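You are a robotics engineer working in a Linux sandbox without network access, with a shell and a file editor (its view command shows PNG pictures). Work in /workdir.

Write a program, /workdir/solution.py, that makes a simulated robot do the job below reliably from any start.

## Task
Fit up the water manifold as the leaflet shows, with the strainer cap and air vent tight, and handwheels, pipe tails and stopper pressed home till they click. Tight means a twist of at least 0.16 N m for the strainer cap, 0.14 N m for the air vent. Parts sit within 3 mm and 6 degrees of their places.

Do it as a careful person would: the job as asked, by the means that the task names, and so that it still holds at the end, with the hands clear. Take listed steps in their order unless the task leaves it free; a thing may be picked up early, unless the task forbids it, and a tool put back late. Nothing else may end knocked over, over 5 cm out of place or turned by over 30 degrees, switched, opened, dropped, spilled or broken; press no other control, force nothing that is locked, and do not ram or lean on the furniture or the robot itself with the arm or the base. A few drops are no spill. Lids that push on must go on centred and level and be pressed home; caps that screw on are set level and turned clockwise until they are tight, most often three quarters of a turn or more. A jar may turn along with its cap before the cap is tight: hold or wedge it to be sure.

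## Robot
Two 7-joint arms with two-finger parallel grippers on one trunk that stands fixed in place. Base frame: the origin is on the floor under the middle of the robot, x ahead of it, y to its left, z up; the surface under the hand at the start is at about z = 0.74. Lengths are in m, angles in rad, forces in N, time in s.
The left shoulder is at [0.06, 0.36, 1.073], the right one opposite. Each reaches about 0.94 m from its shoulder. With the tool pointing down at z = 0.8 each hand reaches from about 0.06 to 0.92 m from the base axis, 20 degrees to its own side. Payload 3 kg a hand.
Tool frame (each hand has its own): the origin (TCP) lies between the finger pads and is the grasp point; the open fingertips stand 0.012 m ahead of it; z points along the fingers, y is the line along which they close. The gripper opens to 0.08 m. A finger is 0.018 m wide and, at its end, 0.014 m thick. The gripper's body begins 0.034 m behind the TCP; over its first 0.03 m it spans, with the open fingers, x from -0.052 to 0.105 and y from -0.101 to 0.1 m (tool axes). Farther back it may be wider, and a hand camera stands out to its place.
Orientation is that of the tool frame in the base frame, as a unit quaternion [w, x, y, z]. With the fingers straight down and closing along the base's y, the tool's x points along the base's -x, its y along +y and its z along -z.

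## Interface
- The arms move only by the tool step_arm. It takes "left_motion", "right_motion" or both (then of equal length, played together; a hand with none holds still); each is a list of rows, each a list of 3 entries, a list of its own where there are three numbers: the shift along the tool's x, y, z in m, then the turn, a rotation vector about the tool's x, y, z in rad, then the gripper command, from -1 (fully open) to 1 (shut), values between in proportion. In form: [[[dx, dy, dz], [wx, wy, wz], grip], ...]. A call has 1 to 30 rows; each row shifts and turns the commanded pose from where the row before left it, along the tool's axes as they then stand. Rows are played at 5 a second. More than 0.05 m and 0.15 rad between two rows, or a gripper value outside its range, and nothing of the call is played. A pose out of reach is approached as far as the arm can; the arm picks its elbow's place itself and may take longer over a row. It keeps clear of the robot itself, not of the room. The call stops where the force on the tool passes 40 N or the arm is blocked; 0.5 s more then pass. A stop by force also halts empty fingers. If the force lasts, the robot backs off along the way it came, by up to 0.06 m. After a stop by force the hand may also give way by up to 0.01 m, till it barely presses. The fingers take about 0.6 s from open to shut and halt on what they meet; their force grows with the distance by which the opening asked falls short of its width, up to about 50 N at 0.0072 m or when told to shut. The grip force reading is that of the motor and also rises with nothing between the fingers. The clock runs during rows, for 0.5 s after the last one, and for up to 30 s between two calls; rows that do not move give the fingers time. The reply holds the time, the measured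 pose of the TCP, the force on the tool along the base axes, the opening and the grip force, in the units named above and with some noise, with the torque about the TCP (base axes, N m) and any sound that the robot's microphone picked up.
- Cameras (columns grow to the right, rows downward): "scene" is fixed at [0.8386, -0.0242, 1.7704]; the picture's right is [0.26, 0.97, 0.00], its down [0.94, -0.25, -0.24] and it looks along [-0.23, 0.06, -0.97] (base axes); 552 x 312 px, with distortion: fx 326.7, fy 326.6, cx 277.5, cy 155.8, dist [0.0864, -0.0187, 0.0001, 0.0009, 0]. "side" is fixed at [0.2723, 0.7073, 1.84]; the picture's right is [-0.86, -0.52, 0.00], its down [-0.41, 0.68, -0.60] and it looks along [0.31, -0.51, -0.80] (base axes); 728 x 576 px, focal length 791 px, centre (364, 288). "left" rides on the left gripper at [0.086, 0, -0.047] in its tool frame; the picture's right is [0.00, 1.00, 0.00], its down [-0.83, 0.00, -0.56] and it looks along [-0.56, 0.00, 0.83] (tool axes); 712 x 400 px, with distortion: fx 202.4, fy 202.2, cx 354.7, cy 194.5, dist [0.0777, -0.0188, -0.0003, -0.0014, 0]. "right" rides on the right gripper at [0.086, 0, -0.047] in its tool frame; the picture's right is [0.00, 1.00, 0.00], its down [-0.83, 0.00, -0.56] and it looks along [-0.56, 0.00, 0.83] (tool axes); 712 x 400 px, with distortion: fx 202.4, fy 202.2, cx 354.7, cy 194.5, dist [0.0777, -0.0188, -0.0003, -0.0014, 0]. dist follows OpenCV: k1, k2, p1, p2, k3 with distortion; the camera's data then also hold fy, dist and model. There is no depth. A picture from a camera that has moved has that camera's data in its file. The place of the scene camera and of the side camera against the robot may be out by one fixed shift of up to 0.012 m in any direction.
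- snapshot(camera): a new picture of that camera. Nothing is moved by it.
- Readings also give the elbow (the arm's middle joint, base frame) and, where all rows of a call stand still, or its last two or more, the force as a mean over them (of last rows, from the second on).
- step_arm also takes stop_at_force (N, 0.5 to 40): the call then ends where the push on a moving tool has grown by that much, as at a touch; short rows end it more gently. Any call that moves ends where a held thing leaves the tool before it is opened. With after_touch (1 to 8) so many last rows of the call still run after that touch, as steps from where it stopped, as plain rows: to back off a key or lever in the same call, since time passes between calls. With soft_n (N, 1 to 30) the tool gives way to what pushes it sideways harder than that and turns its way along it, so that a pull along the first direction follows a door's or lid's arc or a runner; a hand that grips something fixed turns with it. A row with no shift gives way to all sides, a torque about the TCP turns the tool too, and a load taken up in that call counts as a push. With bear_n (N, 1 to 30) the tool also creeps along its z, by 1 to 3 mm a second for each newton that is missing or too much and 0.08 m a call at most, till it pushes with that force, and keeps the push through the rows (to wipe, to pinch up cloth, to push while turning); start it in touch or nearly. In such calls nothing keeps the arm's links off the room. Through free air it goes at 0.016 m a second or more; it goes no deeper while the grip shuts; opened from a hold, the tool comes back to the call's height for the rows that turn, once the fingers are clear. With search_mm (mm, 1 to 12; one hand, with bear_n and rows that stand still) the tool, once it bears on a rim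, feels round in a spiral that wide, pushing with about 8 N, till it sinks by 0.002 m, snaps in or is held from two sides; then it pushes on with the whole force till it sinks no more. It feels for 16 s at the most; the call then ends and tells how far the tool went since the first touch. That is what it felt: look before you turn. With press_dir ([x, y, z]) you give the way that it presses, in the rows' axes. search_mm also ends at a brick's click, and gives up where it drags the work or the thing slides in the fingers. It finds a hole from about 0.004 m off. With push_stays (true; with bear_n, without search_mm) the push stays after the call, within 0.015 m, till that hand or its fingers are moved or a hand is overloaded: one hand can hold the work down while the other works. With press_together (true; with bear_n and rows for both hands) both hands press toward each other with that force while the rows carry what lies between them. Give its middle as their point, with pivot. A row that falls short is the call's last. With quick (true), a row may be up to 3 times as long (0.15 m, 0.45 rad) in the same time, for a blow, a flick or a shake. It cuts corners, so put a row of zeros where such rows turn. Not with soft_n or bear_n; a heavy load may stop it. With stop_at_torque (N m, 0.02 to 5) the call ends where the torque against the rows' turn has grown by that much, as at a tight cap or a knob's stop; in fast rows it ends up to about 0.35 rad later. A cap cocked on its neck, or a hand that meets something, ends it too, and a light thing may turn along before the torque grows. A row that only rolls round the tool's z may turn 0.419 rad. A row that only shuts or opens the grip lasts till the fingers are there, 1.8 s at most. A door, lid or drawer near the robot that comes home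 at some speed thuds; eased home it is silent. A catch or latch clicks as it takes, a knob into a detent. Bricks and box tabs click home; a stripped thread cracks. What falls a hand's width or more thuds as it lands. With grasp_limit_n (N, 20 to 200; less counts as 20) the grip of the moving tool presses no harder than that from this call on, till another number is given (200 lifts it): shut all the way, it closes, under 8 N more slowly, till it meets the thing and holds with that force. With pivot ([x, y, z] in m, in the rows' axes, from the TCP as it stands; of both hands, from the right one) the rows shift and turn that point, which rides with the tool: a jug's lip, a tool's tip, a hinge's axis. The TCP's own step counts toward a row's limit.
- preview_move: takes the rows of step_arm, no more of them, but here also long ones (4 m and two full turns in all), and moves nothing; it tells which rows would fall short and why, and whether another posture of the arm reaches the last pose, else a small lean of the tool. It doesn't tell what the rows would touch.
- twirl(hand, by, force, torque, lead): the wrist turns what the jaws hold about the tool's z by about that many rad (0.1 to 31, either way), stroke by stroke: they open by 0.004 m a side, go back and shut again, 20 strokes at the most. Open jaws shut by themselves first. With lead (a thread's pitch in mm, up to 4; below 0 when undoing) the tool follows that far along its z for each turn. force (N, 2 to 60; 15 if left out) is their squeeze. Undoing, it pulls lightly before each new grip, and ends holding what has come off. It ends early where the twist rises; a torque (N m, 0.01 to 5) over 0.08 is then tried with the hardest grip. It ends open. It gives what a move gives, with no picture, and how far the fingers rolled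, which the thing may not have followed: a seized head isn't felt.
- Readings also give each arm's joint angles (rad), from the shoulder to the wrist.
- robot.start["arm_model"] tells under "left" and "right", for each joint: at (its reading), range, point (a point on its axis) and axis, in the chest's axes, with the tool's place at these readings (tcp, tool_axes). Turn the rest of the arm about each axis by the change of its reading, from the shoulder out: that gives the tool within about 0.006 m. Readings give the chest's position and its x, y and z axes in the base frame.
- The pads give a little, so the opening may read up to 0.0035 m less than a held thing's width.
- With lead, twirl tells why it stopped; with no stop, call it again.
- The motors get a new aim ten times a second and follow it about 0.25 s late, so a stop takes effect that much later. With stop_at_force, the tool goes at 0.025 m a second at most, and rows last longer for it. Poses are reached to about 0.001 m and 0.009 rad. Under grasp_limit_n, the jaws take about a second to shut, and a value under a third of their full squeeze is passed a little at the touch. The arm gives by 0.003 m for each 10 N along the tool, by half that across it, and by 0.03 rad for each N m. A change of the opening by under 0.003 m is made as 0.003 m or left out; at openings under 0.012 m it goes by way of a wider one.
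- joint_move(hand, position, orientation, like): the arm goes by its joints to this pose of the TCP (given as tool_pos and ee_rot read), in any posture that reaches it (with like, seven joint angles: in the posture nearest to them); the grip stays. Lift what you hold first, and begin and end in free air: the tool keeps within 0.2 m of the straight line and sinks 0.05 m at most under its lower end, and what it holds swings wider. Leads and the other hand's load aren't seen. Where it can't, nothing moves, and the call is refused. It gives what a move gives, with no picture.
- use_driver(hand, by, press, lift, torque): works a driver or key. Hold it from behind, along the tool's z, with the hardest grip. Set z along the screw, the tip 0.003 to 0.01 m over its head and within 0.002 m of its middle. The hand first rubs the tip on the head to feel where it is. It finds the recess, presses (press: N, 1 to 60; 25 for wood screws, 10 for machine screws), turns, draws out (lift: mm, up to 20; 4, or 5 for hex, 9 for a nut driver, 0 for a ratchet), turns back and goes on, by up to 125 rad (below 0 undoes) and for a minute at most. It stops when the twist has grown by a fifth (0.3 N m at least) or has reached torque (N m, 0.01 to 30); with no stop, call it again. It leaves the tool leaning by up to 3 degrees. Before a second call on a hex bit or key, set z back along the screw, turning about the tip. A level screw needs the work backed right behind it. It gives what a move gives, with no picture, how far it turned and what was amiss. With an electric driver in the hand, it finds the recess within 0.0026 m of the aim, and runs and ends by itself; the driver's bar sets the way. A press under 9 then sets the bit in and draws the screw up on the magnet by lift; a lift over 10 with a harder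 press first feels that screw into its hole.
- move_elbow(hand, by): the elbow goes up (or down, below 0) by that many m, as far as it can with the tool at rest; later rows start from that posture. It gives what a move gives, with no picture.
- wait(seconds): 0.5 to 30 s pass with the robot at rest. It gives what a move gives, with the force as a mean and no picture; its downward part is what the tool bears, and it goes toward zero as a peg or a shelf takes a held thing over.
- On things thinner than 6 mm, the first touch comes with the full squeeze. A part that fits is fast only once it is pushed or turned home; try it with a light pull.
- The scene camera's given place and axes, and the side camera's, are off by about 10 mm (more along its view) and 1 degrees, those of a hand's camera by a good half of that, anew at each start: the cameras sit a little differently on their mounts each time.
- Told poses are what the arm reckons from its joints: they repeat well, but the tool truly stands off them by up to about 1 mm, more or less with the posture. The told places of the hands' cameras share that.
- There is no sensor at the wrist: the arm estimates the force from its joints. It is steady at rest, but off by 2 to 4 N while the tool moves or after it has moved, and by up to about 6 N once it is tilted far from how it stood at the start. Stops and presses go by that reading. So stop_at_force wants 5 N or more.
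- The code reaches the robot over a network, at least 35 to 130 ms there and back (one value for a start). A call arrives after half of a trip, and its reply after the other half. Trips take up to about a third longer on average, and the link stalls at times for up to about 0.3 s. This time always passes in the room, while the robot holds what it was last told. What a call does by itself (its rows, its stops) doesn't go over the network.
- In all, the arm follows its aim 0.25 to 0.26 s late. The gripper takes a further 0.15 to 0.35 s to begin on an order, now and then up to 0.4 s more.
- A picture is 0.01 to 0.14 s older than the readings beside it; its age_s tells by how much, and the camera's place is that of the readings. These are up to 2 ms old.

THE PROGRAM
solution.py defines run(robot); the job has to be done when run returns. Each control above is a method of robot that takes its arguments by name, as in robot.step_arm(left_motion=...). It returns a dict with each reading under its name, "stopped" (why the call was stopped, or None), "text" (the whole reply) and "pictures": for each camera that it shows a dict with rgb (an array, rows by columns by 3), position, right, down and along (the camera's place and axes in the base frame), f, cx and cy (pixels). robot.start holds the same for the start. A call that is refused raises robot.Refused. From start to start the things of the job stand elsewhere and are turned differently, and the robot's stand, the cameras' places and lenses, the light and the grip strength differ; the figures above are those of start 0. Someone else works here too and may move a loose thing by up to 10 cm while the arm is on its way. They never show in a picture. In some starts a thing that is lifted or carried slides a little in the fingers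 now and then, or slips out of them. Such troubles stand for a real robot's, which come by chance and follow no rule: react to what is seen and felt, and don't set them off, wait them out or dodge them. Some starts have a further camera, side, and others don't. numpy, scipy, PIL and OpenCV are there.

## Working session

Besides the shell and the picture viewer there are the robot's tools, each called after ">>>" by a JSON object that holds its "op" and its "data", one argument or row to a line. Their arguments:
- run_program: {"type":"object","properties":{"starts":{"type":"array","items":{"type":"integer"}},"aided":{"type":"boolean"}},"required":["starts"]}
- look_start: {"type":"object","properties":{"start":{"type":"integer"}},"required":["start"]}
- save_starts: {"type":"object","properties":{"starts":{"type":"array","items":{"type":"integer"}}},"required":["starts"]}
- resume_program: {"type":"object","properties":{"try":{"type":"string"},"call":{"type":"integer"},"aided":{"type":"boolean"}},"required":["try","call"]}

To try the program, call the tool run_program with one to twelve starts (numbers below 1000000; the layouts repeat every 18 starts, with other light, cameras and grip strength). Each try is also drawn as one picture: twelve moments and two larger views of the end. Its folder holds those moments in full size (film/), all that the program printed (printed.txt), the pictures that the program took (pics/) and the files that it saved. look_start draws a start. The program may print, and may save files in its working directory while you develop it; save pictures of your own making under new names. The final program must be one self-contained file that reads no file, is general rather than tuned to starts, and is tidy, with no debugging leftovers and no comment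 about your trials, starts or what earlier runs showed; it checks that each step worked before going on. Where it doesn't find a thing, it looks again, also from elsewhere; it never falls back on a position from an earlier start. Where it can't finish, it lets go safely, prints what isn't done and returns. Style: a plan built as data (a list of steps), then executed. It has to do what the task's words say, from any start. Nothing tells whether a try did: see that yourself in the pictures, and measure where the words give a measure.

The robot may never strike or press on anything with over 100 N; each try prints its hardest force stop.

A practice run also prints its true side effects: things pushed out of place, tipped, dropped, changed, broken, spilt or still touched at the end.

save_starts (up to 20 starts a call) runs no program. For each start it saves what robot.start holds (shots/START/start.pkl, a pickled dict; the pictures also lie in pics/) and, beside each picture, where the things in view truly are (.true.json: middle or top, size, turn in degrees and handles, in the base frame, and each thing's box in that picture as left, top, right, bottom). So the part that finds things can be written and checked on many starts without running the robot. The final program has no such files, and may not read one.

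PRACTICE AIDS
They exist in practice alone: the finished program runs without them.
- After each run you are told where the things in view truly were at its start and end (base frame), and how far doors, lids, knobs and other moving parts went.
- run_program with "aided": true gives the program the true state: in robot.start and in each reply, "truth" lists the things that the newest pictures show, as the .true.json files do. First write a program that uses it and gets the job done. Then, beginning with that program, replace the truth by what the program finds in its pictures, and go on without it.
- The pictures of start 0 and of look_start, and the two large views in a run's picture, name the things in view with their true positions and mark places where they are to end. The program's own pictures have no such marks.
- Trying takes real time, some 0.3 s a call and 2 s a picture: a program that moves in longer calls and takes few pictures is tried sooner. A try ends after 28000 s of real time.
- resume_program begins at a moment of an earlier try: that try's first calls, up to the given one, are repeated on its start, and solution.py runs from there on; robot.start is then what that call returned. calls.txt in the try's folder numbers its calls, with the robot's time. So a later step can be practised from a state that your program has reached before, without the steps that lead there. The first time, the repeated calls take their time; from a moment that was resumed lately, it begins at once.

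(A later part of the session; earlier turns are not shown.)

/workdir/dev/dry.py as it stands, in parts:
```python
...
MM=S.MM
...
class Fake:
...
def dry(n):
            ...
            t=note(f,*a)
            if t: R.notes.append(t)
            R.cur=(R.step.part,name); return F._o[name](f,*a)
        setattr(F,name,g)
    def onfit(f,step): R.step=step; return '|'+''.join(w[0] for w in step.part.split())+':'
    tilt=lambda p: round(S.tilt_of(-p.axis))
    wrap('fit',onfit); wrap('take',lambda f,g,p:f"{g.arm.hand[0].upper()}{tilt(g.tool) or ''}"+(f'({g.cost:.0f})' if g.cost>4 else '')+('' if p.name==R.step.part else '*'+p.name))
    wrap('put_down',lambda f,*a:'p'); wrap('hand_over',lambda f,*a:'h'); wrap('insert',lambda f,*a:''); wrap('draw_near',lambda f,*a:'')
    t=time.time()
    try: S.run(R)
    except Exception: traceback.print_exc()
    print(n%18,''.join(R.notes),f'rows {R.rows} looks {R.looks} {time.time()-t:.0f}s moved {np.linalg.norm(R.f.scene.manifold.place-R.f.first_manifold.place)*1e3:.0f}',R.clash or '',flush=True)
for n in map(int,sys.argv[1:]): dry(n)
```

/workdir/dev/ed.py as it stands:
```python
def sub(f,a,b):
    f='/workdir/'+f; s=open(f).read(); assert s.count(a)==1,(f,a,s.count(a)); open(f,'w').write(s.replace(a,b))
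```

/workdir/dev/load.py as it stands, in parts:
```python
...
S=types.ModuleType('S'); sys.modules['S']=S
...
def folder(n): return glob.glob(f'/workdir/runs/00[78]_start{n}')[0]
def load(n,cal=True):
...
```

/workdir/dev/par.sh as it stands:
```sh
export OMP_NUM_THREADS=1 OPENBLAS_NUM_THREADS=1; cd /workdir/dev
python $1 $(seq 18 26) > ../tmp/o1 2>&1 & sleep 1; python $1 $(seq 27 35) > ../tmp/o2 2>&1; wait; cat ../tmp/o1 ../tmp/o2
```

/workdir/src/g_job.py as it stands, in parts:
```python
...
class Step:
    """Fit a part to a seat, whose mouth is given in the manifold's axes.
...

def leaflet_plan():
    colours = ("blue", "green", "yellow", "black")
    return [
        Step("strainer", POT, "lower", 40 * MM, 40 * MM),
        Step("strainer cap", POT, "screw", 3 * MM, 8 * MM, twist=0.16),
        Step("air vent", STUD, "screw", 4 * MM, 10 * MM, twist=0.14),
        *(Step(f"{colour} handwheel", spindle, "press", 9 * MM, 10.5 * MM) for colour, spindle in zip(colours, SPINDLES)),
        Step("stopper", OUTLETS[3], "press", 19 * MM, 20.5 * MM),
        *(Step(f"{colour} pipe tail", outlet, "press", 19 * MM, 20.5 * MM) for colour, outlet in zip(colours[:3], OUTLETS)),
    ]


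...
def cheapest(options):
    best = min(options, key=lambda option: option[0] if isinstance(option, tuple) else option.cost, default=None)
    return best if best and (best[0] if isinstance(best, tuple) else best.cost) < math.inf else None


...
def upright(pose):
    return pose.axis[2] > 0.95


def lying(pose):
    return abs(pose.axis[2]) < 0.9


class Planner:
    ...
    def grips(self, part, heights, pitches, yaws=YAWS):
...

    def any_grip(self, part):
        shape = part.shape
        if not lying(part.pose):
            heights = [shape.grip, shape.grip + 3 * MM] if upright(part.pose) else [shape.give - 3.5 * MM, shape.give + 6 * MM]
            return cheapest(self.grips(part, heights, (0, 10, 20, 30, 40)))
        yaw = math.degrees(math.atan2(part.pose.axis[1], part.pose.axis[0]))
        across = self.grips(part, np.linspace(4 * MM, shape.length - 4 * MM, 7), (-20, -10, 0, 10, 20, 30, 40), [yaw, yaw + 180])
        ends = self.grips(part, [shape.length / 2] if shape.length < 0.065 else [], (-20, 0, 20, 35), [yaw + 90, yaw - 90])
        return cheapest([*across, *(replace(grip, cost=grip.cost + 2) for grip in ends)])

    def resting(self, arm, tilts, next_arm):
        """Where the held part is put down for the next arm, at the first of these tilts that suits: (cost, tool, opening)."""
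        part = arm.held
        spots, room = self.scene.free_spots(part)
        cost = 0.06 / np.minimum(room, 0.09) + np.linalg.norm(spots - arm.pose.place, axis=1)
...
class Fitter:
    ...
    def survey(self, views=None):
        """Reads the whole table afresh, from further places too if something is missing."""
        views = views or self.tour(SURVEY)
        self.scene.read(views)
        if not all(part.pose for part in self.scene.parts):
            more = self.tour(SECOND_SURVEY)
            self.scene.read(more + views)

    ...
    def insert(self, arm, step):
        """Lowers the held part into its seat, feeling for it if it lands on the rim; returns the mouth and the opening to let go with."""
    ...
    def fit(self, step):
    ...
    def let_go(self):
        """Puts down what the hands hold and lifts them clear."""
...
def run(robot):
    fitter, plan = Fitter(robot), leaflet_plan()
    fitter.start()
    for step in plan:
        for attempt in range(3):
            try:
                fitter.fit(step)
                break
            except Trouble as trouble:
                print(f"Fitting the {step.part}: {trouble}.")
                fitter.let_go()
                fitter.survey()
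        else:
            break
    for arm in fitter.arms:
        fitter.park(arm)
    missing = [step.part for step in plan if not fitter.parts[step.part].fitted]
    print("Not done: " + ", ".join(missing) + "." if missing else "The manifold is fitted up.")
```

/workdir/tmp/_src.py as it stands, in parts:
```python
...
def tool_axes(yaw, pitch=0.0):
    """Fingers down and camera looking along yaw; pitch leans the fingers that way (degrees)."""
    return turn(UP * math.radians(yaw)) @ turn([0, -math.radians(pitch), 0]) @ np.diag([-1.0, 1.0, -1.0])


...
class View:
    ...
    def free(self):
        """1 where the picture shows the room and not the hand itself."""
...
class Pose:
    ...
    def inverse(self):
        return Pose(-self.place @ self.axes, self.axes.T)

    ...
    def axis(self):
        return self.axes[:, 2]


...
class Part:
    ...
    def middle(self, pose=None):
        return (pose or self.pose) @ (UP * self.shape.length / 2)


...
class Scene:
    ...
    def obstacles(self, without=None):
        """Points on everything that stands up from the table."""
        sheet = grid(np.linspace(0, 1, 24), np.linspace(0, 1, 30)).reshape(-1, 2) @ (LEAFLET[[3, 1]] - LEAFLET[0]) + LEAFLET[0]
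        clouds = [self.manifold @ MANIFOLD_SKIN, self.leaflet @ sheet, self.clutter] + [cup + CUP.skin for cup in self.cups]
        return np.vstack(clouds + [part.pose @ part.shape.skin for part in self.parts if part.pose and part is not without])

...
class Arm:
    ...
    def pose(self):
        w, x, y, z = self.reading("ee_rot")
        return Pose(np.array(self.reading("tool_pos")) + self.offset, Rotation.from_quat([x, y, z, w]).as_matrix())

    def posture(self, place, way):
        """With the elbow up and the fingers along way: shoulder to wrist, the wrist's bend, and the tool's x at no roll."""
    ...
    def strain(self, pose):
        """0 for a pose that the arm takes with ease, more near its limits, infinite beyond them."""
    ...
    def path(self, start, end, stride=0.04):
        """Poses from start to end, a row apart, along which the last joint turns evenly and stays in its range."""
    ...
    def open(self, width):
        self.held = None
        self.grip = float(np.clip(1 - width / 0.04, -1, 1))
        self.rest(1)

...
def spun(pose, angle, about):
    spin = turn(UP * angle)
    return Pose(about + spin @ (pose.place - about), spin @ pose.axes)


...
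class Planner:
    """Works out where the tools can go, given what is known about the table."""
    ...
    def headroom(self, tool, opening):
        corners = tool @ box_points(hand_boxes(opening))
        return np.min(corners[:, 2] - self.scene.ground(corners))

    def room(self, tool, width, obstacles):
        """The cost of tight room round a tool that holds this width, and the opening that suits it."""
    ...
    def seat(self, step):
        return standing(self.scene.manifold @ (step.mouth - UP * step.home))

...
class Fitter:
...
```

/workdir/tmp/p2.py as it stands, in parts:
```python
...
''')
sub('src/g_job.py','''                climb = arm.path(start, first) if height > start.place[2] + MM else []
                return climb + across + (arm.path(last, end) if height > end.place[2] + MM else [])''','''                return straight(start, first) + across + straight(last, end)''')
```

View /workdir/tmp/a.png

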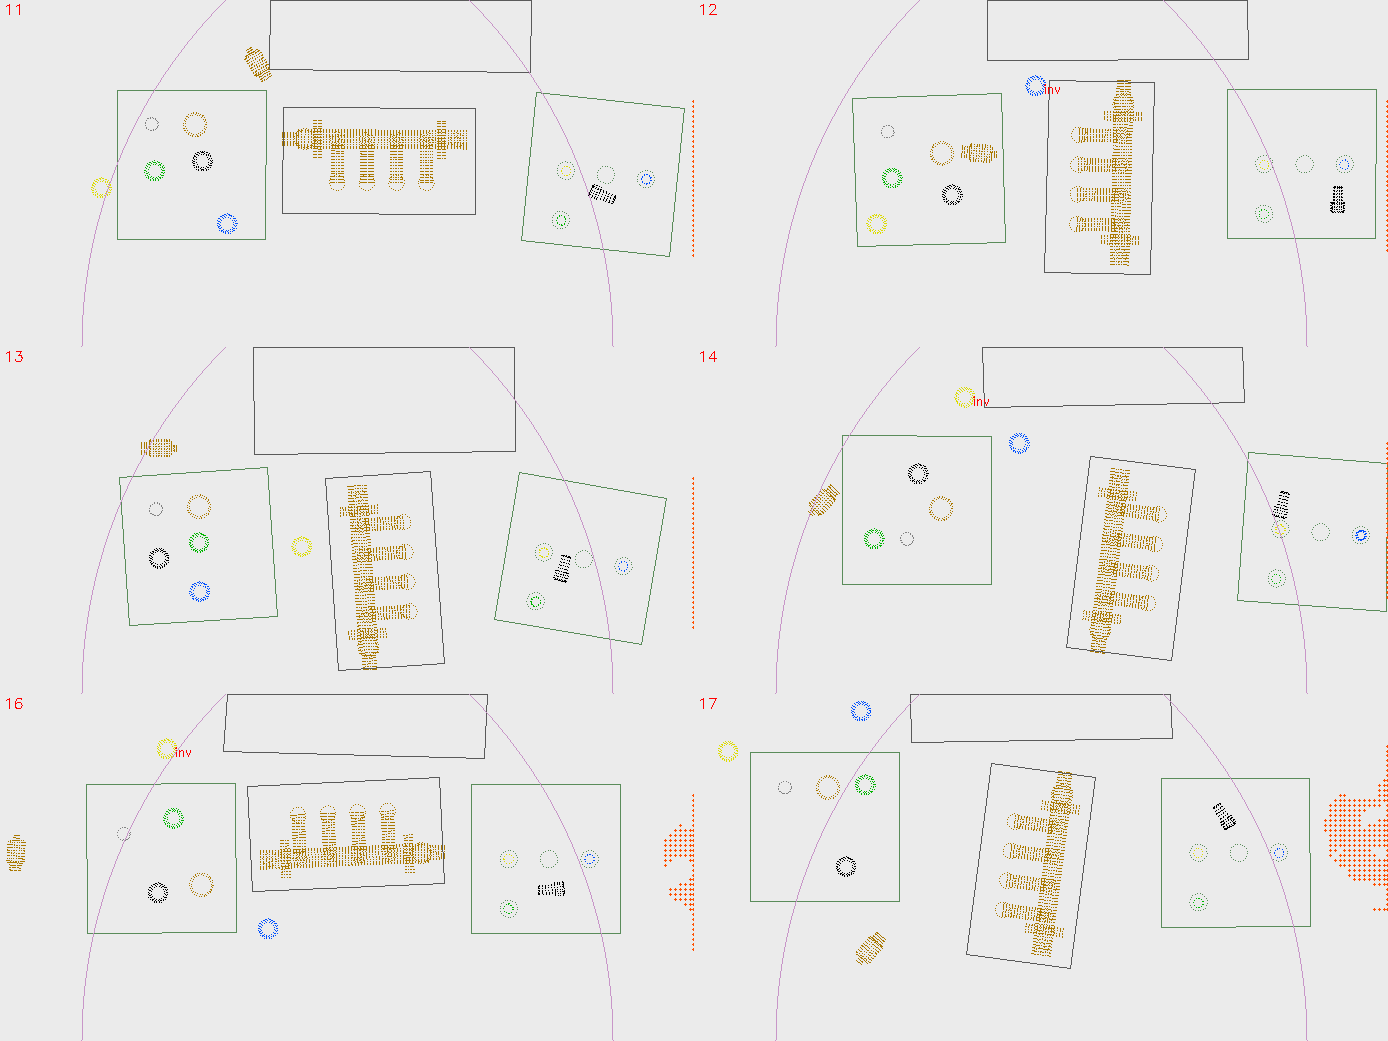

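```bash
cd /workdir && cat > tmp/p3.py <<'EOF'
import sys; sys.path.insert(0,'/workdir/dev')
from ed import sub
sub('src/g_job.py','''def leaflet_plan():
    colours = ("blue", "green", "yellow", "black")
    return [
        Step("strainer", POT, "lower", 40 * MM, 40 * MM),
        Step("strainer cap", POT, "screw", 3 * MM, 8 * MM, twist=0.16),
        Step("air vent", STUD, "screw", 4 * MM, 10 * MM, twist=0.14),
        *(Step(f"{colour} handwheel", spindle, "press", 9 * MM, 10.5 * MM) for colour, spindle in zip(colours, SPINDLES)),
        Step("stopper", OUTLETS[3], "press", 19 * MM, 20.5 * MM),
        *(Step(f"{colour} pipe tail", outlet, "press", 19 * MM, 20.5 * MM) for colour, outlet in zip(colours[:3], OUTLETS)),
    ]
''','''def leaflet_plan():
    """The leaflet's pictures in their order; within a picture the order of the steps is free."""
    colours = ("blue", "green", "yellow", "black")
    plugs = [f"{colour} pipe tail" for colour in colours[:3]] + ["stopper"]
    return [
        [Step("strainer", POT, "lower", 40 * MM, 40 * MM)],
        [Step("strainer cap", POT, "screw", 3 * MM, 8 * MM, twist=0.16), Step("air vent", STUD, "screw", 4 * MM, 10 * MM, twist=0.14)],
        [Step(f"{colour} handwheel", spindle, "press", 9 * MM, 10.5 * MM) for colour, spindle in zip(colours, SPINDLES)],
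        [Step(plugs[k], OUTLETS[k], "press", 19 * MM, 20.5 * MM) for k in (0, 1, 3, 2)],
    ]
''')
sub('src/g_job.py','''    for step in plan:
        for attempt in range(3):
            try:
                fitter.fit(step)
                break
            except Trouble as trouble:
                print(f"Fitting the {step.part}: {trouble}.")
                fitter.let_go()
                fitter.survey()
        else:
            break
''','''    for stage in plan:
        for attempt in range(len(stage) + 3):
            left = [step for step in stage if not fitter.parts[step.part].fitted]
            if not left:
                break
            step = next((step for step in left if fitter.planner.within_grasp(fitter.parts[step.part])), left[0])
            try:
                fitter.fit(step)
            except Trouble as trouble:
                print(f"Fitting the {step.part}: {trouble}.")
                fitter.let_go()
                fitter.survey()
                break
''')
sub('src/g_job.py','''for step in plan if not fitter.parts''','''for stage in plan for step in stage if not fitter.parts''')
sub('src/g_job.py','''    def any_grip(self, part):
        shape = part.shape
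        if not lying(part.pose):
            heights = [shape.grip, shape.grip + 3 * MM] if upright(part.pose) else [shape.give - 3.5 * MM, shape.give + 6 * MM]
            return cheapest(self.grips(part, heights, (0, 10, 20, 30, 40)))
        yaw = math.degrees(math.atan2(part.pose.axis[1], part.pose.axis[0]))
        across = self.grips(part, np.linspace(4 * MM, shape.length - 4 * MM, 7), (-20, -10, 0, 10, 20, 30, 40), [yaw, yaw + 180])
        ends = self.grips(part, [shape.length / 2] if shape.length < 0.065 else [], (-20, 0, 20, 35), [yaw + 90, yaw - 90])
        return cheapest([*across, *(replace(grip, cost=grip.cost + 2) for grip in ends)])
''','''    def any_grip(self, part):
        shape, pitches = part.shape, range(-50, 41, 10)
        if not lying(part.pose):
            heights = [shape.grip, shape.grip + 3 * MM] if upright(part.pose) else [shape.give - 3.5 * MM, shape.give + 6 * MM]
            return cheapest(self.grips(part, heights, pitches))
        yaw = math.degrees(math.atan2(part.pose.axis[1], part.pose.axis[0]))
        across = self.grips(part, np.linspace(4 * MM, shape.length - 4 * MM, 7), pitches, [yaw, yaw + 180])
        ends = self.grips(part, [shape.length / 2] if shape.length < 0.065 else [], pitches, [yaw + 90, yaw - 90])
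        return cheapest([*across, *(replace(grip, cost=grip.cost + 2) for grip in ends)])

    def within_grasp(self, part):
        grip = part.pose and self.any_grip(part)
        return grip and grip.cost < 4
''')
EOF
python tmp/p3.py; sed -i "s/R.clash or ''/{k:float(v) for k,v in R.clash.items()} or ''/" dev/dry.py; time bash dev/par.sh dry.py | cut -c1-420
```

```text
Still running in the background as job /tmp/bash_jobs.1000/35da5cb65178 (pid 4099).
```

```bash
cat /tmp/bash_jobs.1000/35da5cb65178/stdout | grep -v "fitted up" | uniq
```

```text
0 |s:L30(4)|sc:LpR|av:L2hpL|bh:L20|gh:L10|yh:L|bh:L|bpt:R10|gpt:R19|s:R9hpL10|ypt:R20 rows 1276 looks 32 67s moved 0 
1 |s:L|sc:L|av:LhpR|bh:LhpR|gh:L|yh:L10|bh:R10|bpt:R|gpt:R|s:RpR10pR8hpR|ypt:R1 rows 1399 looks 39 59s moved 0 {(('stopper', 'put_down'), 'hand'): -8.1, (('stopper', 'take'), 'hand'): -8.1, (('stopper', 'hand_over'), 'hand'): -8.1}
2 |s:L|sc:L|av:L1hpR|bh:R|gh:L|yh:L|bh:L|bpt:R|gpt:R|s:RhpL|ypt:R1 rows 1017 looks 30 67s moved 0 
3 |s:L|sc:L|av:LhpR|bh:L|gh:L|yh:L20|bh:L10|bpt:R|gpt:R|ypt:R|s:RpRhpL rows 1141 looks 33 59s moved 0 
4 |s:R|sc:R|av:L1hpR|bh:R10|gh:L10|yh:L|bh:L|bpt:R6|gpt:R1|ypt:R|s:R(4)pR18hpL rows 1179 looks 33 68s moved 0 
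5 |s:R10|sc:R|av:L4hpL|bh:R20|gh:R|yh:R10|bh:L|bpt:R4|gpt:R1|s:R1hpL|ypt:R rows 1184 looks 30 62s moved 0 
6 |s:L|sc:L|av:L8hpR|bh:LhpR|gh:L|yh:L10|bh:L10|bpt:R|gpt:R1|s:R19(4)hpL|ypt:R1 rows 1275 looks 33 60s moved 0 
7 |s:L|sc:L|av:L8hpR|bh:R|gh:L|yh:L10|bh:L20|bpt:R|gpt:R|ypt:R1|s:RpRhpR rows 1244 looks 35 79s moved 27 {(('air vent', 'draw_near'), 'hand'): -2.1}
Fitting the air vent: there is no room to put the air vent down.
While letting go: there is no room to put the air vent down.
Not done: air vent.
8 |s:L|sc:L|av:L10ppSURVEY|bh:L|gh:L10|yh:L20|bh:R|bpt:R5|gpt:R|s:R20pR8hpR|ypt:R rows 1001 looks 29 61s moved 0 
9 |s:L|sc:L|av:L10pLhpR|bh:L|gh:L|yh:L|bh:L10|bpt:R|gpt:R1|ypt:R|s:R(4)pR1hpL rows 1162 looks 36 69s moved 0 
10 |s:L|sc:L|av:LpLhpR|bh:R|gh:L|yh:L10|bh:L20|bpt:R|gpt:R|s:RpRhpL|ypt:R rows 1216 looks 36 67s moved 0 
Fitting the air vent: there is no room to put the air vent down.
While letting go: there is no room to put the air vent down.
Not done: air vent.
11 |s:L|sc:L|av:L40(6)ppSURVEY|bh:R10|gh:L10|yh:L20|bh:L20|bpt:R1|gpt:R|s:R1hpR|ypt:R rows 973 looks 26 58s moved 0 {(('blue handwheel', 'fit'), 'reach'): 3.0}
12 |s:LpR|sc:LpR|av:LhpR|bh:L20pLhpR|gh:L10|yh:L10|bh:L|bpt:R|gpt:R|s:R9hpR|ypt:R rows 1612 looks 39 73s moved 0 {(('strainer cap', 'draw_near'), 'reach'): 1.0, (('air vent', 'draw_near'), 'reach'): 1.0}
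13 |s:L|sc:L|av:L1hpR|bh:R10|gh:L|yh:L|bh:L|bpt:R|gpt:R1|s:RpRpRpRpR8hpL|ypt:R1 rows 1278 looks 42 82s moved 0 
14 |s:L|sc:L|av:LpLhpR|bh:L20|gh:L|bh:L10|yh:L50(6)pLhpR|bpt:R2|gpt:R|s:R12hpR|ypt:R1 rows 1365 looks 38 71s moved 0 
15 |s:L10|sc:LpR|av:L1hpR|bh:L|gh:L|yh:L|bh:L|bpt:R1|gpt:R1|s:R9hpL|ypt:R1 rows 1241 looks 32 69s moved 0 
16 |s:L10|sc:LpR|av:L1hpL|bh:R|gh:L|yh:L20pLhpR|bh:L|bpt:R1|gpt:R11|s:RhpL|ypt:R20 rows 1516 looks 37 86s moved 0 
Fitting the strainer cap: the strainer cap could not be brought into a hand.
Fitting the blue handwheel: the fingers cannot get at the blue handwheel.
Not done: strainer cap, air vent, blue handwheel.
17 |s:L20|sc:LpLpLpLpLpLpLpSURVEY|gh:L|yh:L20|bh:L|bh:SURVEY|bpt:R|gpt:R|s:RpRhpL|ypt:R rows 1097 looks 39 88s moved 40 {(('strainer cap', 'draw_near'), 'hand'): -6.7}
```

```bash
cd /workdir && python - <<'EOF'
import sys; sys.path.insert(0,'/workdir/dev')
from ed import sub
sub('dev/dry.py','''    t=time.time()
''','''    if os.environ.get('ONLY'):
        fit=F.fit
        def only(f,step):
            if step.part in os.environ['ONLY'].split(','): return fit(f,step)
            p=f.parts[step.part]; p.pose=f.planner.seat(step); p.fitted=True
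        F.fit=only
    t=time.time()
''')
sub('dev/dry.py','''for n in map(int,sys.argv[1:]): dry(n)''','''def T(p): return f"{np.round(p.place*1e3)} z{p.axis.round(2)} x{p.axes[:,0].round(2)}"
if V:
    def spy(cls,name,show):
        f=getattr(cls,name)
        def g(s,*a,**k):
            try: r=f(s,*a,**k)
            except S.Trouble as e: print(name,'!!',e); raise
            print(name,show(r,s,*a)); return r
        setattr(cls,name,g)
    G=lambda r,s,p,*a: f"part {T(p.pose)} -> "+(f"{r.arm.hand} {r.cost:.1f} {T(r.tool)}" if r else 'None')
    for k in ('giving_grip','any_grip','fitting_grip'): spy(S.Planner,k,G)
    spy(S.Planner,'resting',lambda r,s,arm,*a:f"{r[0]:.1f} {T(r[1])} hold {T(arm.hold)}")
if __name__=='__main__':
    for n in map(int,sys.argv[1:]): dry(n)''')
EOF
cd dev; export OMP_NUM_THREADS=1; (V=1 ONLY="air vent" python dry.py 26 29 | grep -v "wheel\|tail" | cut -c1-230) > ../tmp/o1 & (V=1 ONLY=stopper python dry.py 31 19 | grep -v "z\[0. 0. 1.\] x.*->"| cut -c1-230) > ../tmp/o2; wait; grep -v "z\[0. 0. 1.\] x.*->" ../tmp/o1;  cat ../tmp/o2
```

```text
any_grip part [623. 266. 759.] z[-0.54  0.83 -0.11] x[-0.05  0.1   0.99] -> left 1.2 [603. 296. 756.] z[-0.09  0.15 -0.98] x[-0.54  0.83  0.17]
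giving_grip part [623. 266. 759.] z[-0.54  0.83 -0.11] x[-0.05  0.1   0.99] -> None
any_grip part [623. 266. 759.] z[-0.54  0.83 -0.11] x[-0.05  0.1   0.99] -> left 1.2 [603. 296. 756.] z[-0.09  0.15 -0.98] x[-0.54  0.83  0.17]
giving_grip part [623. 266. 759.] z[-0.54  0.83 -0.11] x[-0.05  0.1   0.99] -> None
any_grip part [623. 266. 759.] z[-0.54  0.83 -0.11] x[-0.05  0.1   0.99] -> left 1.2 [603. 296. 756.] z[-0.09  0.15 -0.98] x[-0.54  0.83  0.17]
resting !! there is no room to put the air vent down
Fitting the air vent: there is no room to put the air vent down.
resting !! there is no room to put the air vent down
While letting go: there is no room to put the air vent down.
any_grip part [ 619. -594.  748.] z[0.   0.09 1.  ] x[ 0.62  0.78 -0.07] -> right 0.5 [ 619. -587.  831.] z[-0.   -0.09 -1.  ] x[-0.94  0.34 -0.03]
any_grip part [ 648. -484.  758.] z[ 0.99 -0.12  0.06] x[-0.06  0.    1.  ] -> right 3.2 [ 686. -488.  765.] z[-0.34  0.04 -0.94] x[ 0.93 -0.11 -0.34]
Not done: air vent.
8 |av:L10ppSURVEY rows 78 looks 2 24s moved 0 
any_grip part [843. 130. 755.] z[ 0.86  0.51 -0.02] x[0.02 0.01 1.  ] -> left 6.5 [866. 147. 758.] z[ 0.33 -0.55 -0.77] x[ 0.39 -0.66  0.64]
giving_grip part [843. 130. 755.] z[ 0.86  0.51 -0.02] x[0.02 0.01 1.  ] -> None
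any_grip part [843. 130. 755.] z[ 0.86  0.51 -0.02] x[0.02 0.01 1.  ] -> left 6.5 [866. 147. 758.] z[ 0.33 -0.55 -0.77] x[ 0.39 -0.66  0.64]
giving_grip part [843. 130. 755.] z[ 0.86  0.51 -0.02] x[0.02 0.01 1.  ] -> None
any_grip part [843. 130. 755.] z[ 0.86  0.51 -0.02] x[0.02 0.01 1.  ] -> left 6.4 [866. 147. 758.] z[ 0.33 -0.55 -0.77] x[ 0.39 -0.66  0.64]
resting !! there is no room to put the air vent down
Fitting the air vent: there is no room to put the air vent down.
resting !! there is no room to put the air vent down
While letting go: there is no room to put the air vent down.
any_grip part [ 681. -483.  748.] z[-0.01  0.01  1.  ] x[0.62 0.78 0.  ] -> right 0.4 [ 681. -482.  831.] z[ 0.01 -0.01 -1.  ] x[-0.87  0.5  -0.01]
any_grip part [ 615. -345.  748.] z[-0.01 -0.    1.  ] x[0.62 0.78 0.01] -> right 0.6 [ 614. -345.  831.] z[ 0.01  0.   -1.  ] x[-1.    0.   -0.01]
any_grip part [ 647. -431.  758.] z[0.39 0.92 0.01] x[-0.   -0.01  1.  ] -> right 2.3 [ 649. -427.  762.] z[ 0.  0. -1.] x[-0.39 -0.92  0.  ]
any_grip part [ 694. -354.  748.] z[-0.    0.01  1.  ] x[ 0.62  0.78 -0.  ] -> right 0.4 [ 694. -353.  831.] z[ 0.   -0.01 -1.  ] x[-1. -0. -0.]
Not done: air vent.
11 |av:L40(6)ppSURVEY rows 112 looks 2 21s moved 0 {(('air vent', 'draw_near'), 'reach'): 3.0, (('air vent', 'put_down'), 'reach'): 3.0}
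any_grip part [807. 331. 753.] z[ 0.   -1.    0.02] x[-0.    0.02  1.  ] -> left 0.6 [807. 295. 754.] z[ 0.  0. -1.] x[-0.  1.  0.]
any_grip part [ 616. -445.  748.] z[ 0. -0.  1.] x[ 0.62  0.78 -0.  ] -> right 0.6 [ 616. -446.  831.] z[-0.  0. -1.] x[-1. -0.  0.]
any_grip part [ 559. -304.  748.] z[0.01 0.01 1.  ] x[ 0.62  0.78 -0.01] -> right 0.8 [ 559. -304.  831.] z[-0.01 -0.01 -1.  ] x[-1.    0.    0.01]
any_grip part [ 633. -354.  759.] z[-0.97  0.26  0.01] x[0.01 0.01 1.  ] -> right 2.1 [ 597. -344.  762.] z[ 0.  0. -1.] x[-0.97  0.26  0.  ]
giving_grip part [ 633. -354.  759.] z[-0.97  0.26  0.01] x[0.01 0.01 1.  ] -> None
any_grip part [ 633. -354.  759.] z[-0.97  0.26  0.01] x[0.01 0.01 1.  ] -> right 2.1 [ 597. -344.  762.] z[ 0.  0. -1.] x[-0.97  0.26  0.  ]
giving_grip part [ 633. -354.  759.] z[-0.97  0.26  0.01] x[0.01 0.01 1.  ] -> None
any_grip part [ 633. -354.  759.] z[-0.97  0.26  0.01] x[0.01 0.01 1.  ] -> right 2.1 [ 597. -344.  762.] z[ 0.  0. -1.] x[-0.97  0.26  0.  ]
resting 1.2 [ 673. -204.  755.] z[-0.09  0.09 -0.99] x[-0.68  0.72  0.13] hold [-37.  -0.   3.] z[ 1.    0.   -0.01] x[-0.01  0.02 -1.  ]
giving_grip part [ 698. -231.  747.] z[-0.68  0.72  0.14] x[ 0.11 -0.09  0.99] -> None
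any_grip part [ 698. -231.  747.] z[-0.68  0.72  0.14] x[ 0.11 -0.09  0.99] -> right 0.8 [ 673. -204.  754.] z[ 0.  0. -1.] x[-0.69  0.73  0.  ]
giving_grip part [ 698. -231.  747.] z[-0.68  0.72  0.14] x[ 0.11 -0.09  0.99] -> None
any_grip part [ 698. -231.  747.] z[-0.68  0.72  0.14] x[ 0.11 -0.09  0.99] -> right 1.0 [ 673. -204.  754.] z[ 0.  0. -1.] x[-0.69  0.73  0.  ]
resting 1.1 [ 697. -216.  754.] z[-0.  0. -1.] x[-0.67  0.75 -0.  ] hold [-37.   0.   7.] z[ 0.99 -0.   -0.14] x[-0.14  0.02 -0.99]
giving_grip part [ 722. -243.  747.] z[-0.66  0.74  0.14] x[ 0.11 -0.09  0.99] -> None
any_grip part [ 722. -243.  747.] z[-0.66  0.74  0.14] x[ 0.11 -0.09  0.99] -> right 0.7 [ 697. -216.  754.] z[ 0.  0. -1.] x[-0.67  0.75  0.  ]
giving_grip part [ 722. -243.  747.] z[-0.66  0.74  0.14] x[ 0.11 -0.09  0.99] -> None
any_grip part [ 722. -243.  747.] z[-0.66  0.74  0.14] x[ 0.11 -0.09  0.99] -> right 0.9 [ 697. -216.  754.] z[ 0.  0. -1.] x[-0.67  0.75  0.  ]
resting 1.1 [ 706. -208.  754.] z[-0.  0. -1.] x[-0.86  0.5  -0.  ] hold [-37.  -0.   7.] z[ 0.99  0.   -0.14] x[-0.14  0.02 -0.99]
giving_grip part [ 738. -226.  747.] z[-0.86  0.5   0.14] x[ 0.13 -0.06  0.99] -> None
any_grip part [ 738. -226.  747.] z[-0.86  0.5   0.14] x[ 0.13 -0.06  0.99] -> right 0.6 [ 706. -208.  754.] z[ 0.  0. -1.] x[-0.86  0.5   0.  ]
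giving_grip part [ 738. -226.  747.] z[-0.86  0.5   0.14] x[ 0.13 -0.06  0.99] -> None
any_grip part [ 738. -226.  747.] z[-0.86  0.5   0.14] x[ 0.13 -0.06  0.99] -> right 0.7 [ 706. -208.  754.] z[ 0.  0. -1.] x[-0.86  0.5   0.  ]
resting 1.1 [ 694. -208.  754.] z[-0.  0. -1.] x[-0.87  0.5  -0.  ] hold [-37.  -0.   7.] z[ 0.99  0.   -0.14] x[-0.14  0.02 -0.99]
giving_grip part [ 726. -226.  747.] z[-0.86  0.49  0.14] x[ 0.13 -0.06  0.99] -> right 2.3 [ 719. -222.  755.] z[-0.12  0.07 -0.99] x[ 0.86 -0.49 -0.14]
giving_grip part [ 726. -226.  747.] z[-0.86  0.49  0.14] x[ 0.13 -0.06  0.99] -> right 2.1 [ 719. -222.  755.] z[-0.12  0.07 -0.99] x[ 0.86 -0.49 -0.14]
resting 1.6 [588.  84. 777.] z[ 0.  0. -1.] x[-0.5   0.87  0.  ] hold [ 0.  0. 37.] z[ 0.  0. -1.] x[-1.    0.02  0.  ]
any_grip part [ 638. -318.  748.] z[0.01 0.01 1.  ] x[ 0.62  0.78 -0.01] -> right 0.5 [ 638. -317.  831.] z[-0.01 -0.01 -1.  ] x[-1.    0.    0.01]
The manifold is fitted up.
13 |s:RpRpRpRpR8hpL rows 485 looks 18 57s moved 0 
any_grip part [795. 325. 754.] z[ 0.47 -0.88  0.  ] x[-0.  0.  1.] -> left 1.9 [800. 315. 762.] z[ 0.  0. -1.] x[-0.47  0.88  0.  ]
any_grip part [584. -20. 767.] z[ 0.  0. -1.] x[0.62 0.78 0.  ] -> left 0.6 [584. -20. 768.] z[ 0.  0. -1.] x[-0.34  0.94  0.  ]
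any_grip part [ 691. -497.  748.] z[-0.  0.  1.] x[ 0.62  0.78 -0.  ] -> right 0.4 [ 691. -497.  831.] z[ 0. -0. -1.] x[-0.87 -0.5  -0.  ]
any_grip part [ 665. -473.  759.] z[-0.92  0.38 -0.  ] x[-0.  0.  1.] -> right 1.9 [ 630. -459.  762.] z[ 0.  0. -1.] x[-0.92  0.38  0.  ]
giving_grip part [ 665. -473.  759.] z[-0.92  0.38 -0.  ] x[-0.  0.  1.] -> None
any_grip part [ 665. -473.  759.] z[-0.92  0.38 -0.  ] x[-0.  0.  1.] -> right 1.9 [ 630. -459.  762.] z[ 0.  0. -1.] x[-0.92  0.38  0.  ]
giving_grip part [ 665. -473.  759.] z[-0.92  0.38 -0.  ] x[-0.  0.  1.] -> None
any_grip part [ 665. -473.  759.] z[-0.92  0.38 -0.  ] x[-0.  0.  1.] -> right 2.0 [ 630. -459.  762.] z[ 0.  0. -1.] x[-0.92  0.38  0.  ]
resting 1.6 [ 532. -502.  756.] z[-0.07  0.13 -0.99] x[-0.49  0.86  0.15] hold [-37.   0.   3.] z[ 1. -0.  0.] x[ 0.  0. -1.]
giving_grip part [ 550. -534.  747.] z[-0.49  0.86  0.14] x[ 0.07 -0.12  0.99] -> None
any_grip part [ 550. -534.  747.] z[-0.49  0.86  0.14] x[ 0.07 -0.12  0.99] -> right 1.7 [ 532. -502.  756.] z[-0.09  0.15 -0.98] x[-0.48  0.86  0.17]
giving_grip part [ 550. -534.  747.] z[-0.49  0.86  0.14] x[ 0.07 -0.12  0.99] -> None
any_grip part [ 550. -534.  747.] z[-0.49  0.86  0.14] x[ 0.07 -0.12  0.99] -> right 1.8 [ 532. -502.  756.] z[-0.09  0.15 -0.98] x[-0.48  0.86  0.17]
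resting 1.3 [ 533. -538.  756.] z[-0.08  0.16 -0.98] x[-0.43  0.89  0.17] hold [-37.   0.   2.] z[ 1.   -0.    0.03] x[ 0.03  0.   -1.  ]
giving_grip part [ 549. -570.  747.] z[-0.43  0.89  0.14] x[ 0.06 -0.13  0.99] -> right 2.5 [ 545. -563.  755.] z[-0.06  0.13 -0.99] x[ 0.43 -0.89 -0.14]
giving_grip part [ 549. -570.  747.] z[-0.43  0.89  0.14] x[ 0.06 -0.13  0.99] -> right 2.3 [ 545. -563.  755.] z[-0.06  0.13 -0.99] x[ 0.43 -0.89 -0.14]
resting 1.4 [612.  84. 785.] z[ 0.  0. -1.] x[-0.5   0.87  0.  ] hold [ 0.  0. 37.] z[ 0.  0. -1.] x[-1.  0.  0.]
any_grip part [ 701. -368.  748.] z[-0.    0.01  1.  ] x[ 0.62  0.78 -0.01] -> right 0.3 [ 701. -367.  831.] z[ 0.   -0.01 -1.  ] x[-0.94 -0.34  0.  ]
The manifold is fitted up.
1 |s:RpR10pR8hpR rows 411 looks 12 32s moved 0 {(('stopper', 'put_down'), 'hand'): -8.1, (('stopper', 'take'), 'hand'): -8.1, (('stopper', 'hand_over'), 'hand'): -8.1}
```

```bash
cd /workdir/dev && cat > x.py <<'EOF'
import os; os.environ['ONLY']='air vent'
from dry import *
P=S.Planner; o=P.placing; cnt=[0]
def pl(s,arm,part,hold,width,target,turns=S.YAWS):
    r=o(s,arm,part,hold,width,target,turns)
    if arm.held and not r and cnt[0]<2:
        cnt[0]+=1; print('target',T(target),'hold',T(hold))
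        for a in np.radians(turns)[::3]:
            tool=S.spun(target@hold.inverse(),a,part.middle(target)); print('  ',T(tool),arm.strain(tool),s.headroom(tool,width+0.01),s.room(tool,width,s.scene.obstacles(part)))
    return r
P.placing=pl
S.Planner.within_grasp=lambda *a:True
dry(26); cnt[0]=0; dry(29)
EOF
python x.py | cut -c1-200
```

```text
target [628. 300. 754.] z[-1.  0.  0.] x[0.   0.01 1.  ] hold [-35.  -0.  -9.] z[0.96 0.   0.28] x[ 0.28  0.01 -0.96]
   [594. 295. 755.] z[-0.23 -0.17 -0.96] x[-0.77 -0.57  0.28] 0.0 -0.0023777826882638298 (np.float64(0.324441547907335), np.float64(0.044))
   [600. 292. 755.] z[-0.01 -0.28 -0.96] x[-0.04 -0.96  0.28] 0.39703817231923544 -5.808958234232442e-05 (np.float64(0.2833333333333333), np.float64(0.044))
   [606. 295. 755.] z[ 0.22 -0.19 -0.96] x[ 0.73 -0.63  0.28] inf -0.0023777826882638298 (np.float64(0.2833333333333333), np.float64(0.044))
   [608. 301. 755.] z[ 0.28  0.05 -0.96] x[0.94 0.18 0.28] inf -0.008058089582342332 (np.float64(0.29826425583021615), np.float64(0.044))
target [616. 312. 754.] z[-1.  0.  0.] x[0.   0.01 1.  ] hold [-35.  -0.  -9.] z[0.96 0.   0.28] x[ 0.28  0.01 -0.96]
   [582. 307. 755.] z[-0.23 -0.17 -0.96] x[-0.76 -0.58  0.28] 0.0 -5.808958234232442e-05 (np.float64(0.2921554441090754), np.float64(0.044))
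   [588. 304. 755.] z[-0.01 -0.28 -0.96] x[-0.02 -0.96  0.28] 0.44849438072921255 -5.808958234232442e-05 (np.float64(0.2833333333333333), np.float64(0.044))
   [594. 307. 755.] z[ 0.22 -0.18 -0.96] x[ 0.74 -0.61  0.28] inf -5.808958234232442e-05 (np.float64(0.2833333333333333), np.float64(0.044))
   [596. 314. 755.] z[ 0.28  0.06 -0.96] x[0.94 0.2  0.28] inf -5.808958234232442e-05 (np.float64(0.29219508303357367), np.float64(0.044))
Fitting the air vent: there is no room to put the air vent down.
While letting go: there is no room to put the air vent down.
Not done: air vent.
8 |av:L10ppSURVEY rows 78 looks 2 2s moved 0 
target [767. 448. 754.] z[ 0.02 -1.   -0.  ] x[-1.   -0.02  0.  ] hold [ 0. 28.  4.] z[-0.02 -1.    0.02] x[ 0.64 -0.02 -0.77]
   [766. 422. 757.] z[ 0.55 -0.53 -0.64] x[-0.46  0.45 -0.77] 0.0 -0.040738774093189156 (inf, None)
   [765. 420. 757.] z[ 0.76  0.1  -0.64] x[-0.64 -0.08 -0.77] inf -0.040738774093189045 (inf, None)
   [766. 417. 757.] z[ 0.39  0.66 -0.64] x[-0.33 -0.55 -0.77] inf -0.04873877409318905 (inf, None)
   [769. 417. 757.] z[-0.27  0.72 -0.64] x[ 0.23 -0.6  -0.77] inf -0.04873877409318905 (np.float64(0.7337542818994023), np.float64(0.066))
target [551.  88. 754.] z[ 0.02 -1.   -0.  ] x[-1.   -0.02  0.  ] hold [ 0. 28.  4.] z[-0.02 -1.    0.02] x[ 0.64 -0.02 -0.77]
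   [551.  63. 757.] z[ 0.13 -0.76 -0.64] x[-0.11  0.63 -0.77] 0.0 -0.040738774093189045 (np.float64(0.3120929524037225), np.float64(0.07200000000000001))
   [549.  62. 757.] z[ 0.67 -0.37 -0.64] x[-0.56  0.31 -0.77] 0.6599889611059444 -0.040738774093189045 (np.float64(0.28904897767007), np.float64(0.07200000000000001))
   [549.  59. 757.] z[ 0.71  0.3  -0.64] x[-0.59 -0.25 -0.77] inf -0.040738774093189045 (np.float64(0.2833333333333333), np.float64(0.07200000000000001))
   [551.  57. 757.] z[ 0.21  0.74 -0.64] x[-0.17 -0.62 -0.77] inf -0.040738774093189045 (np.float64(0.31446007283518623), np.float64(0.07200000000000001))
Fitting the air vent: there is no room to put the air vent down.
While letting go: there is no room to put the air vent down.
Not done: air vent.
11 |av:L40(6)ppSURVEY rows 112 looks 2 2s moved 0 {(('air vent', 'draw_near'), 'reach'): 3.0, (('air vent', 'put_down'), 'reach'): 3.0}
```

```bash
cd /workdir/dev && cat > x.py <<'EOF'
from dry import *
for n in range(18,36):
    known=pickle.load(open(folder(n)+'/scene.pkl','rb'))
    R=Fake(n); f=S.Fitter(R); out=[]
    for p in known.parts:
        arm=min(f.arms,key=lambda a:np.linalg.norm((p.middle()-a.shoulder)[:2])); d=(p.middle()-arm.shoulder)[:2]
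        if np.linalg.norm(d)>0.8:
            pt=p.pose@(S.UP*p.shape.grip) if S.upright(p.pose) else p.middle()
            yaw=math.degrees(math.atan2(d[1],d[0]))
            out.append(f"{p.name} {np.linalg.norm(d):.3f} "+str([round(np.linalg.norm(arm.posture(pt,S.tool_axes(yaw,q)[:,2])[0])*1e3) for q in range(0,70,10)]))
    for nm,m in (('pot',S.POT),('stud',S.STUD)):
        pt=known.manifold@m+0.015*S.UP; arm=min(f.arms,key=lambda a:np.linalg.norm((pt-a.shoulder)[:2])); d=np.linalg.norm((pt-arm.shoulder)[:2])
        if d>0.76: out.append(f"{nm} {d:.3f} {np.linalg.norm(arm.posture(pt,-S.UP)[0]):.3f}")
    print(n%18,out)
EOF
python x.py
```

```text
0 ['blue handwheel 0.809 [727, 696, 670, 651, 749, 714, 685]']
1 ['stud 0.765 0.678']
2 []
3 ['yellow handwheel 0.807 [727, 696, 670, 652, 748, 714, 685]']
4 []
5 []
6 []
7 ['stud 0.802 0.715']
8 []
9 []
10 []
11 ['air vent 0.835 [756, 725, 699, 681, 777, 743, 714]']
12 ['blue handwheel 0.848 [768, 737, 711, 693, 683, 755, 726]', 'pot 0.777 0.690']
13 []
14 ['blue handwheel 0.821 [741, 709, 684, 665, 762, 728, 698]', 'yellow handwheel 0.862 [782, 751, 725, 707, 696, 769, 740]']
15 []
16 ['yellow handwheel 0.824 [745, 714, 689, 671, 766, 732, 703]']
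17 ['blue handwheel 0.885 [804, 772, 746, 727, 716, 713, 761]', 'yellow handwheel 0.830 [749, 718, 692, 674, 770, 736, 707]', 'pot 0.815 0.728']
```

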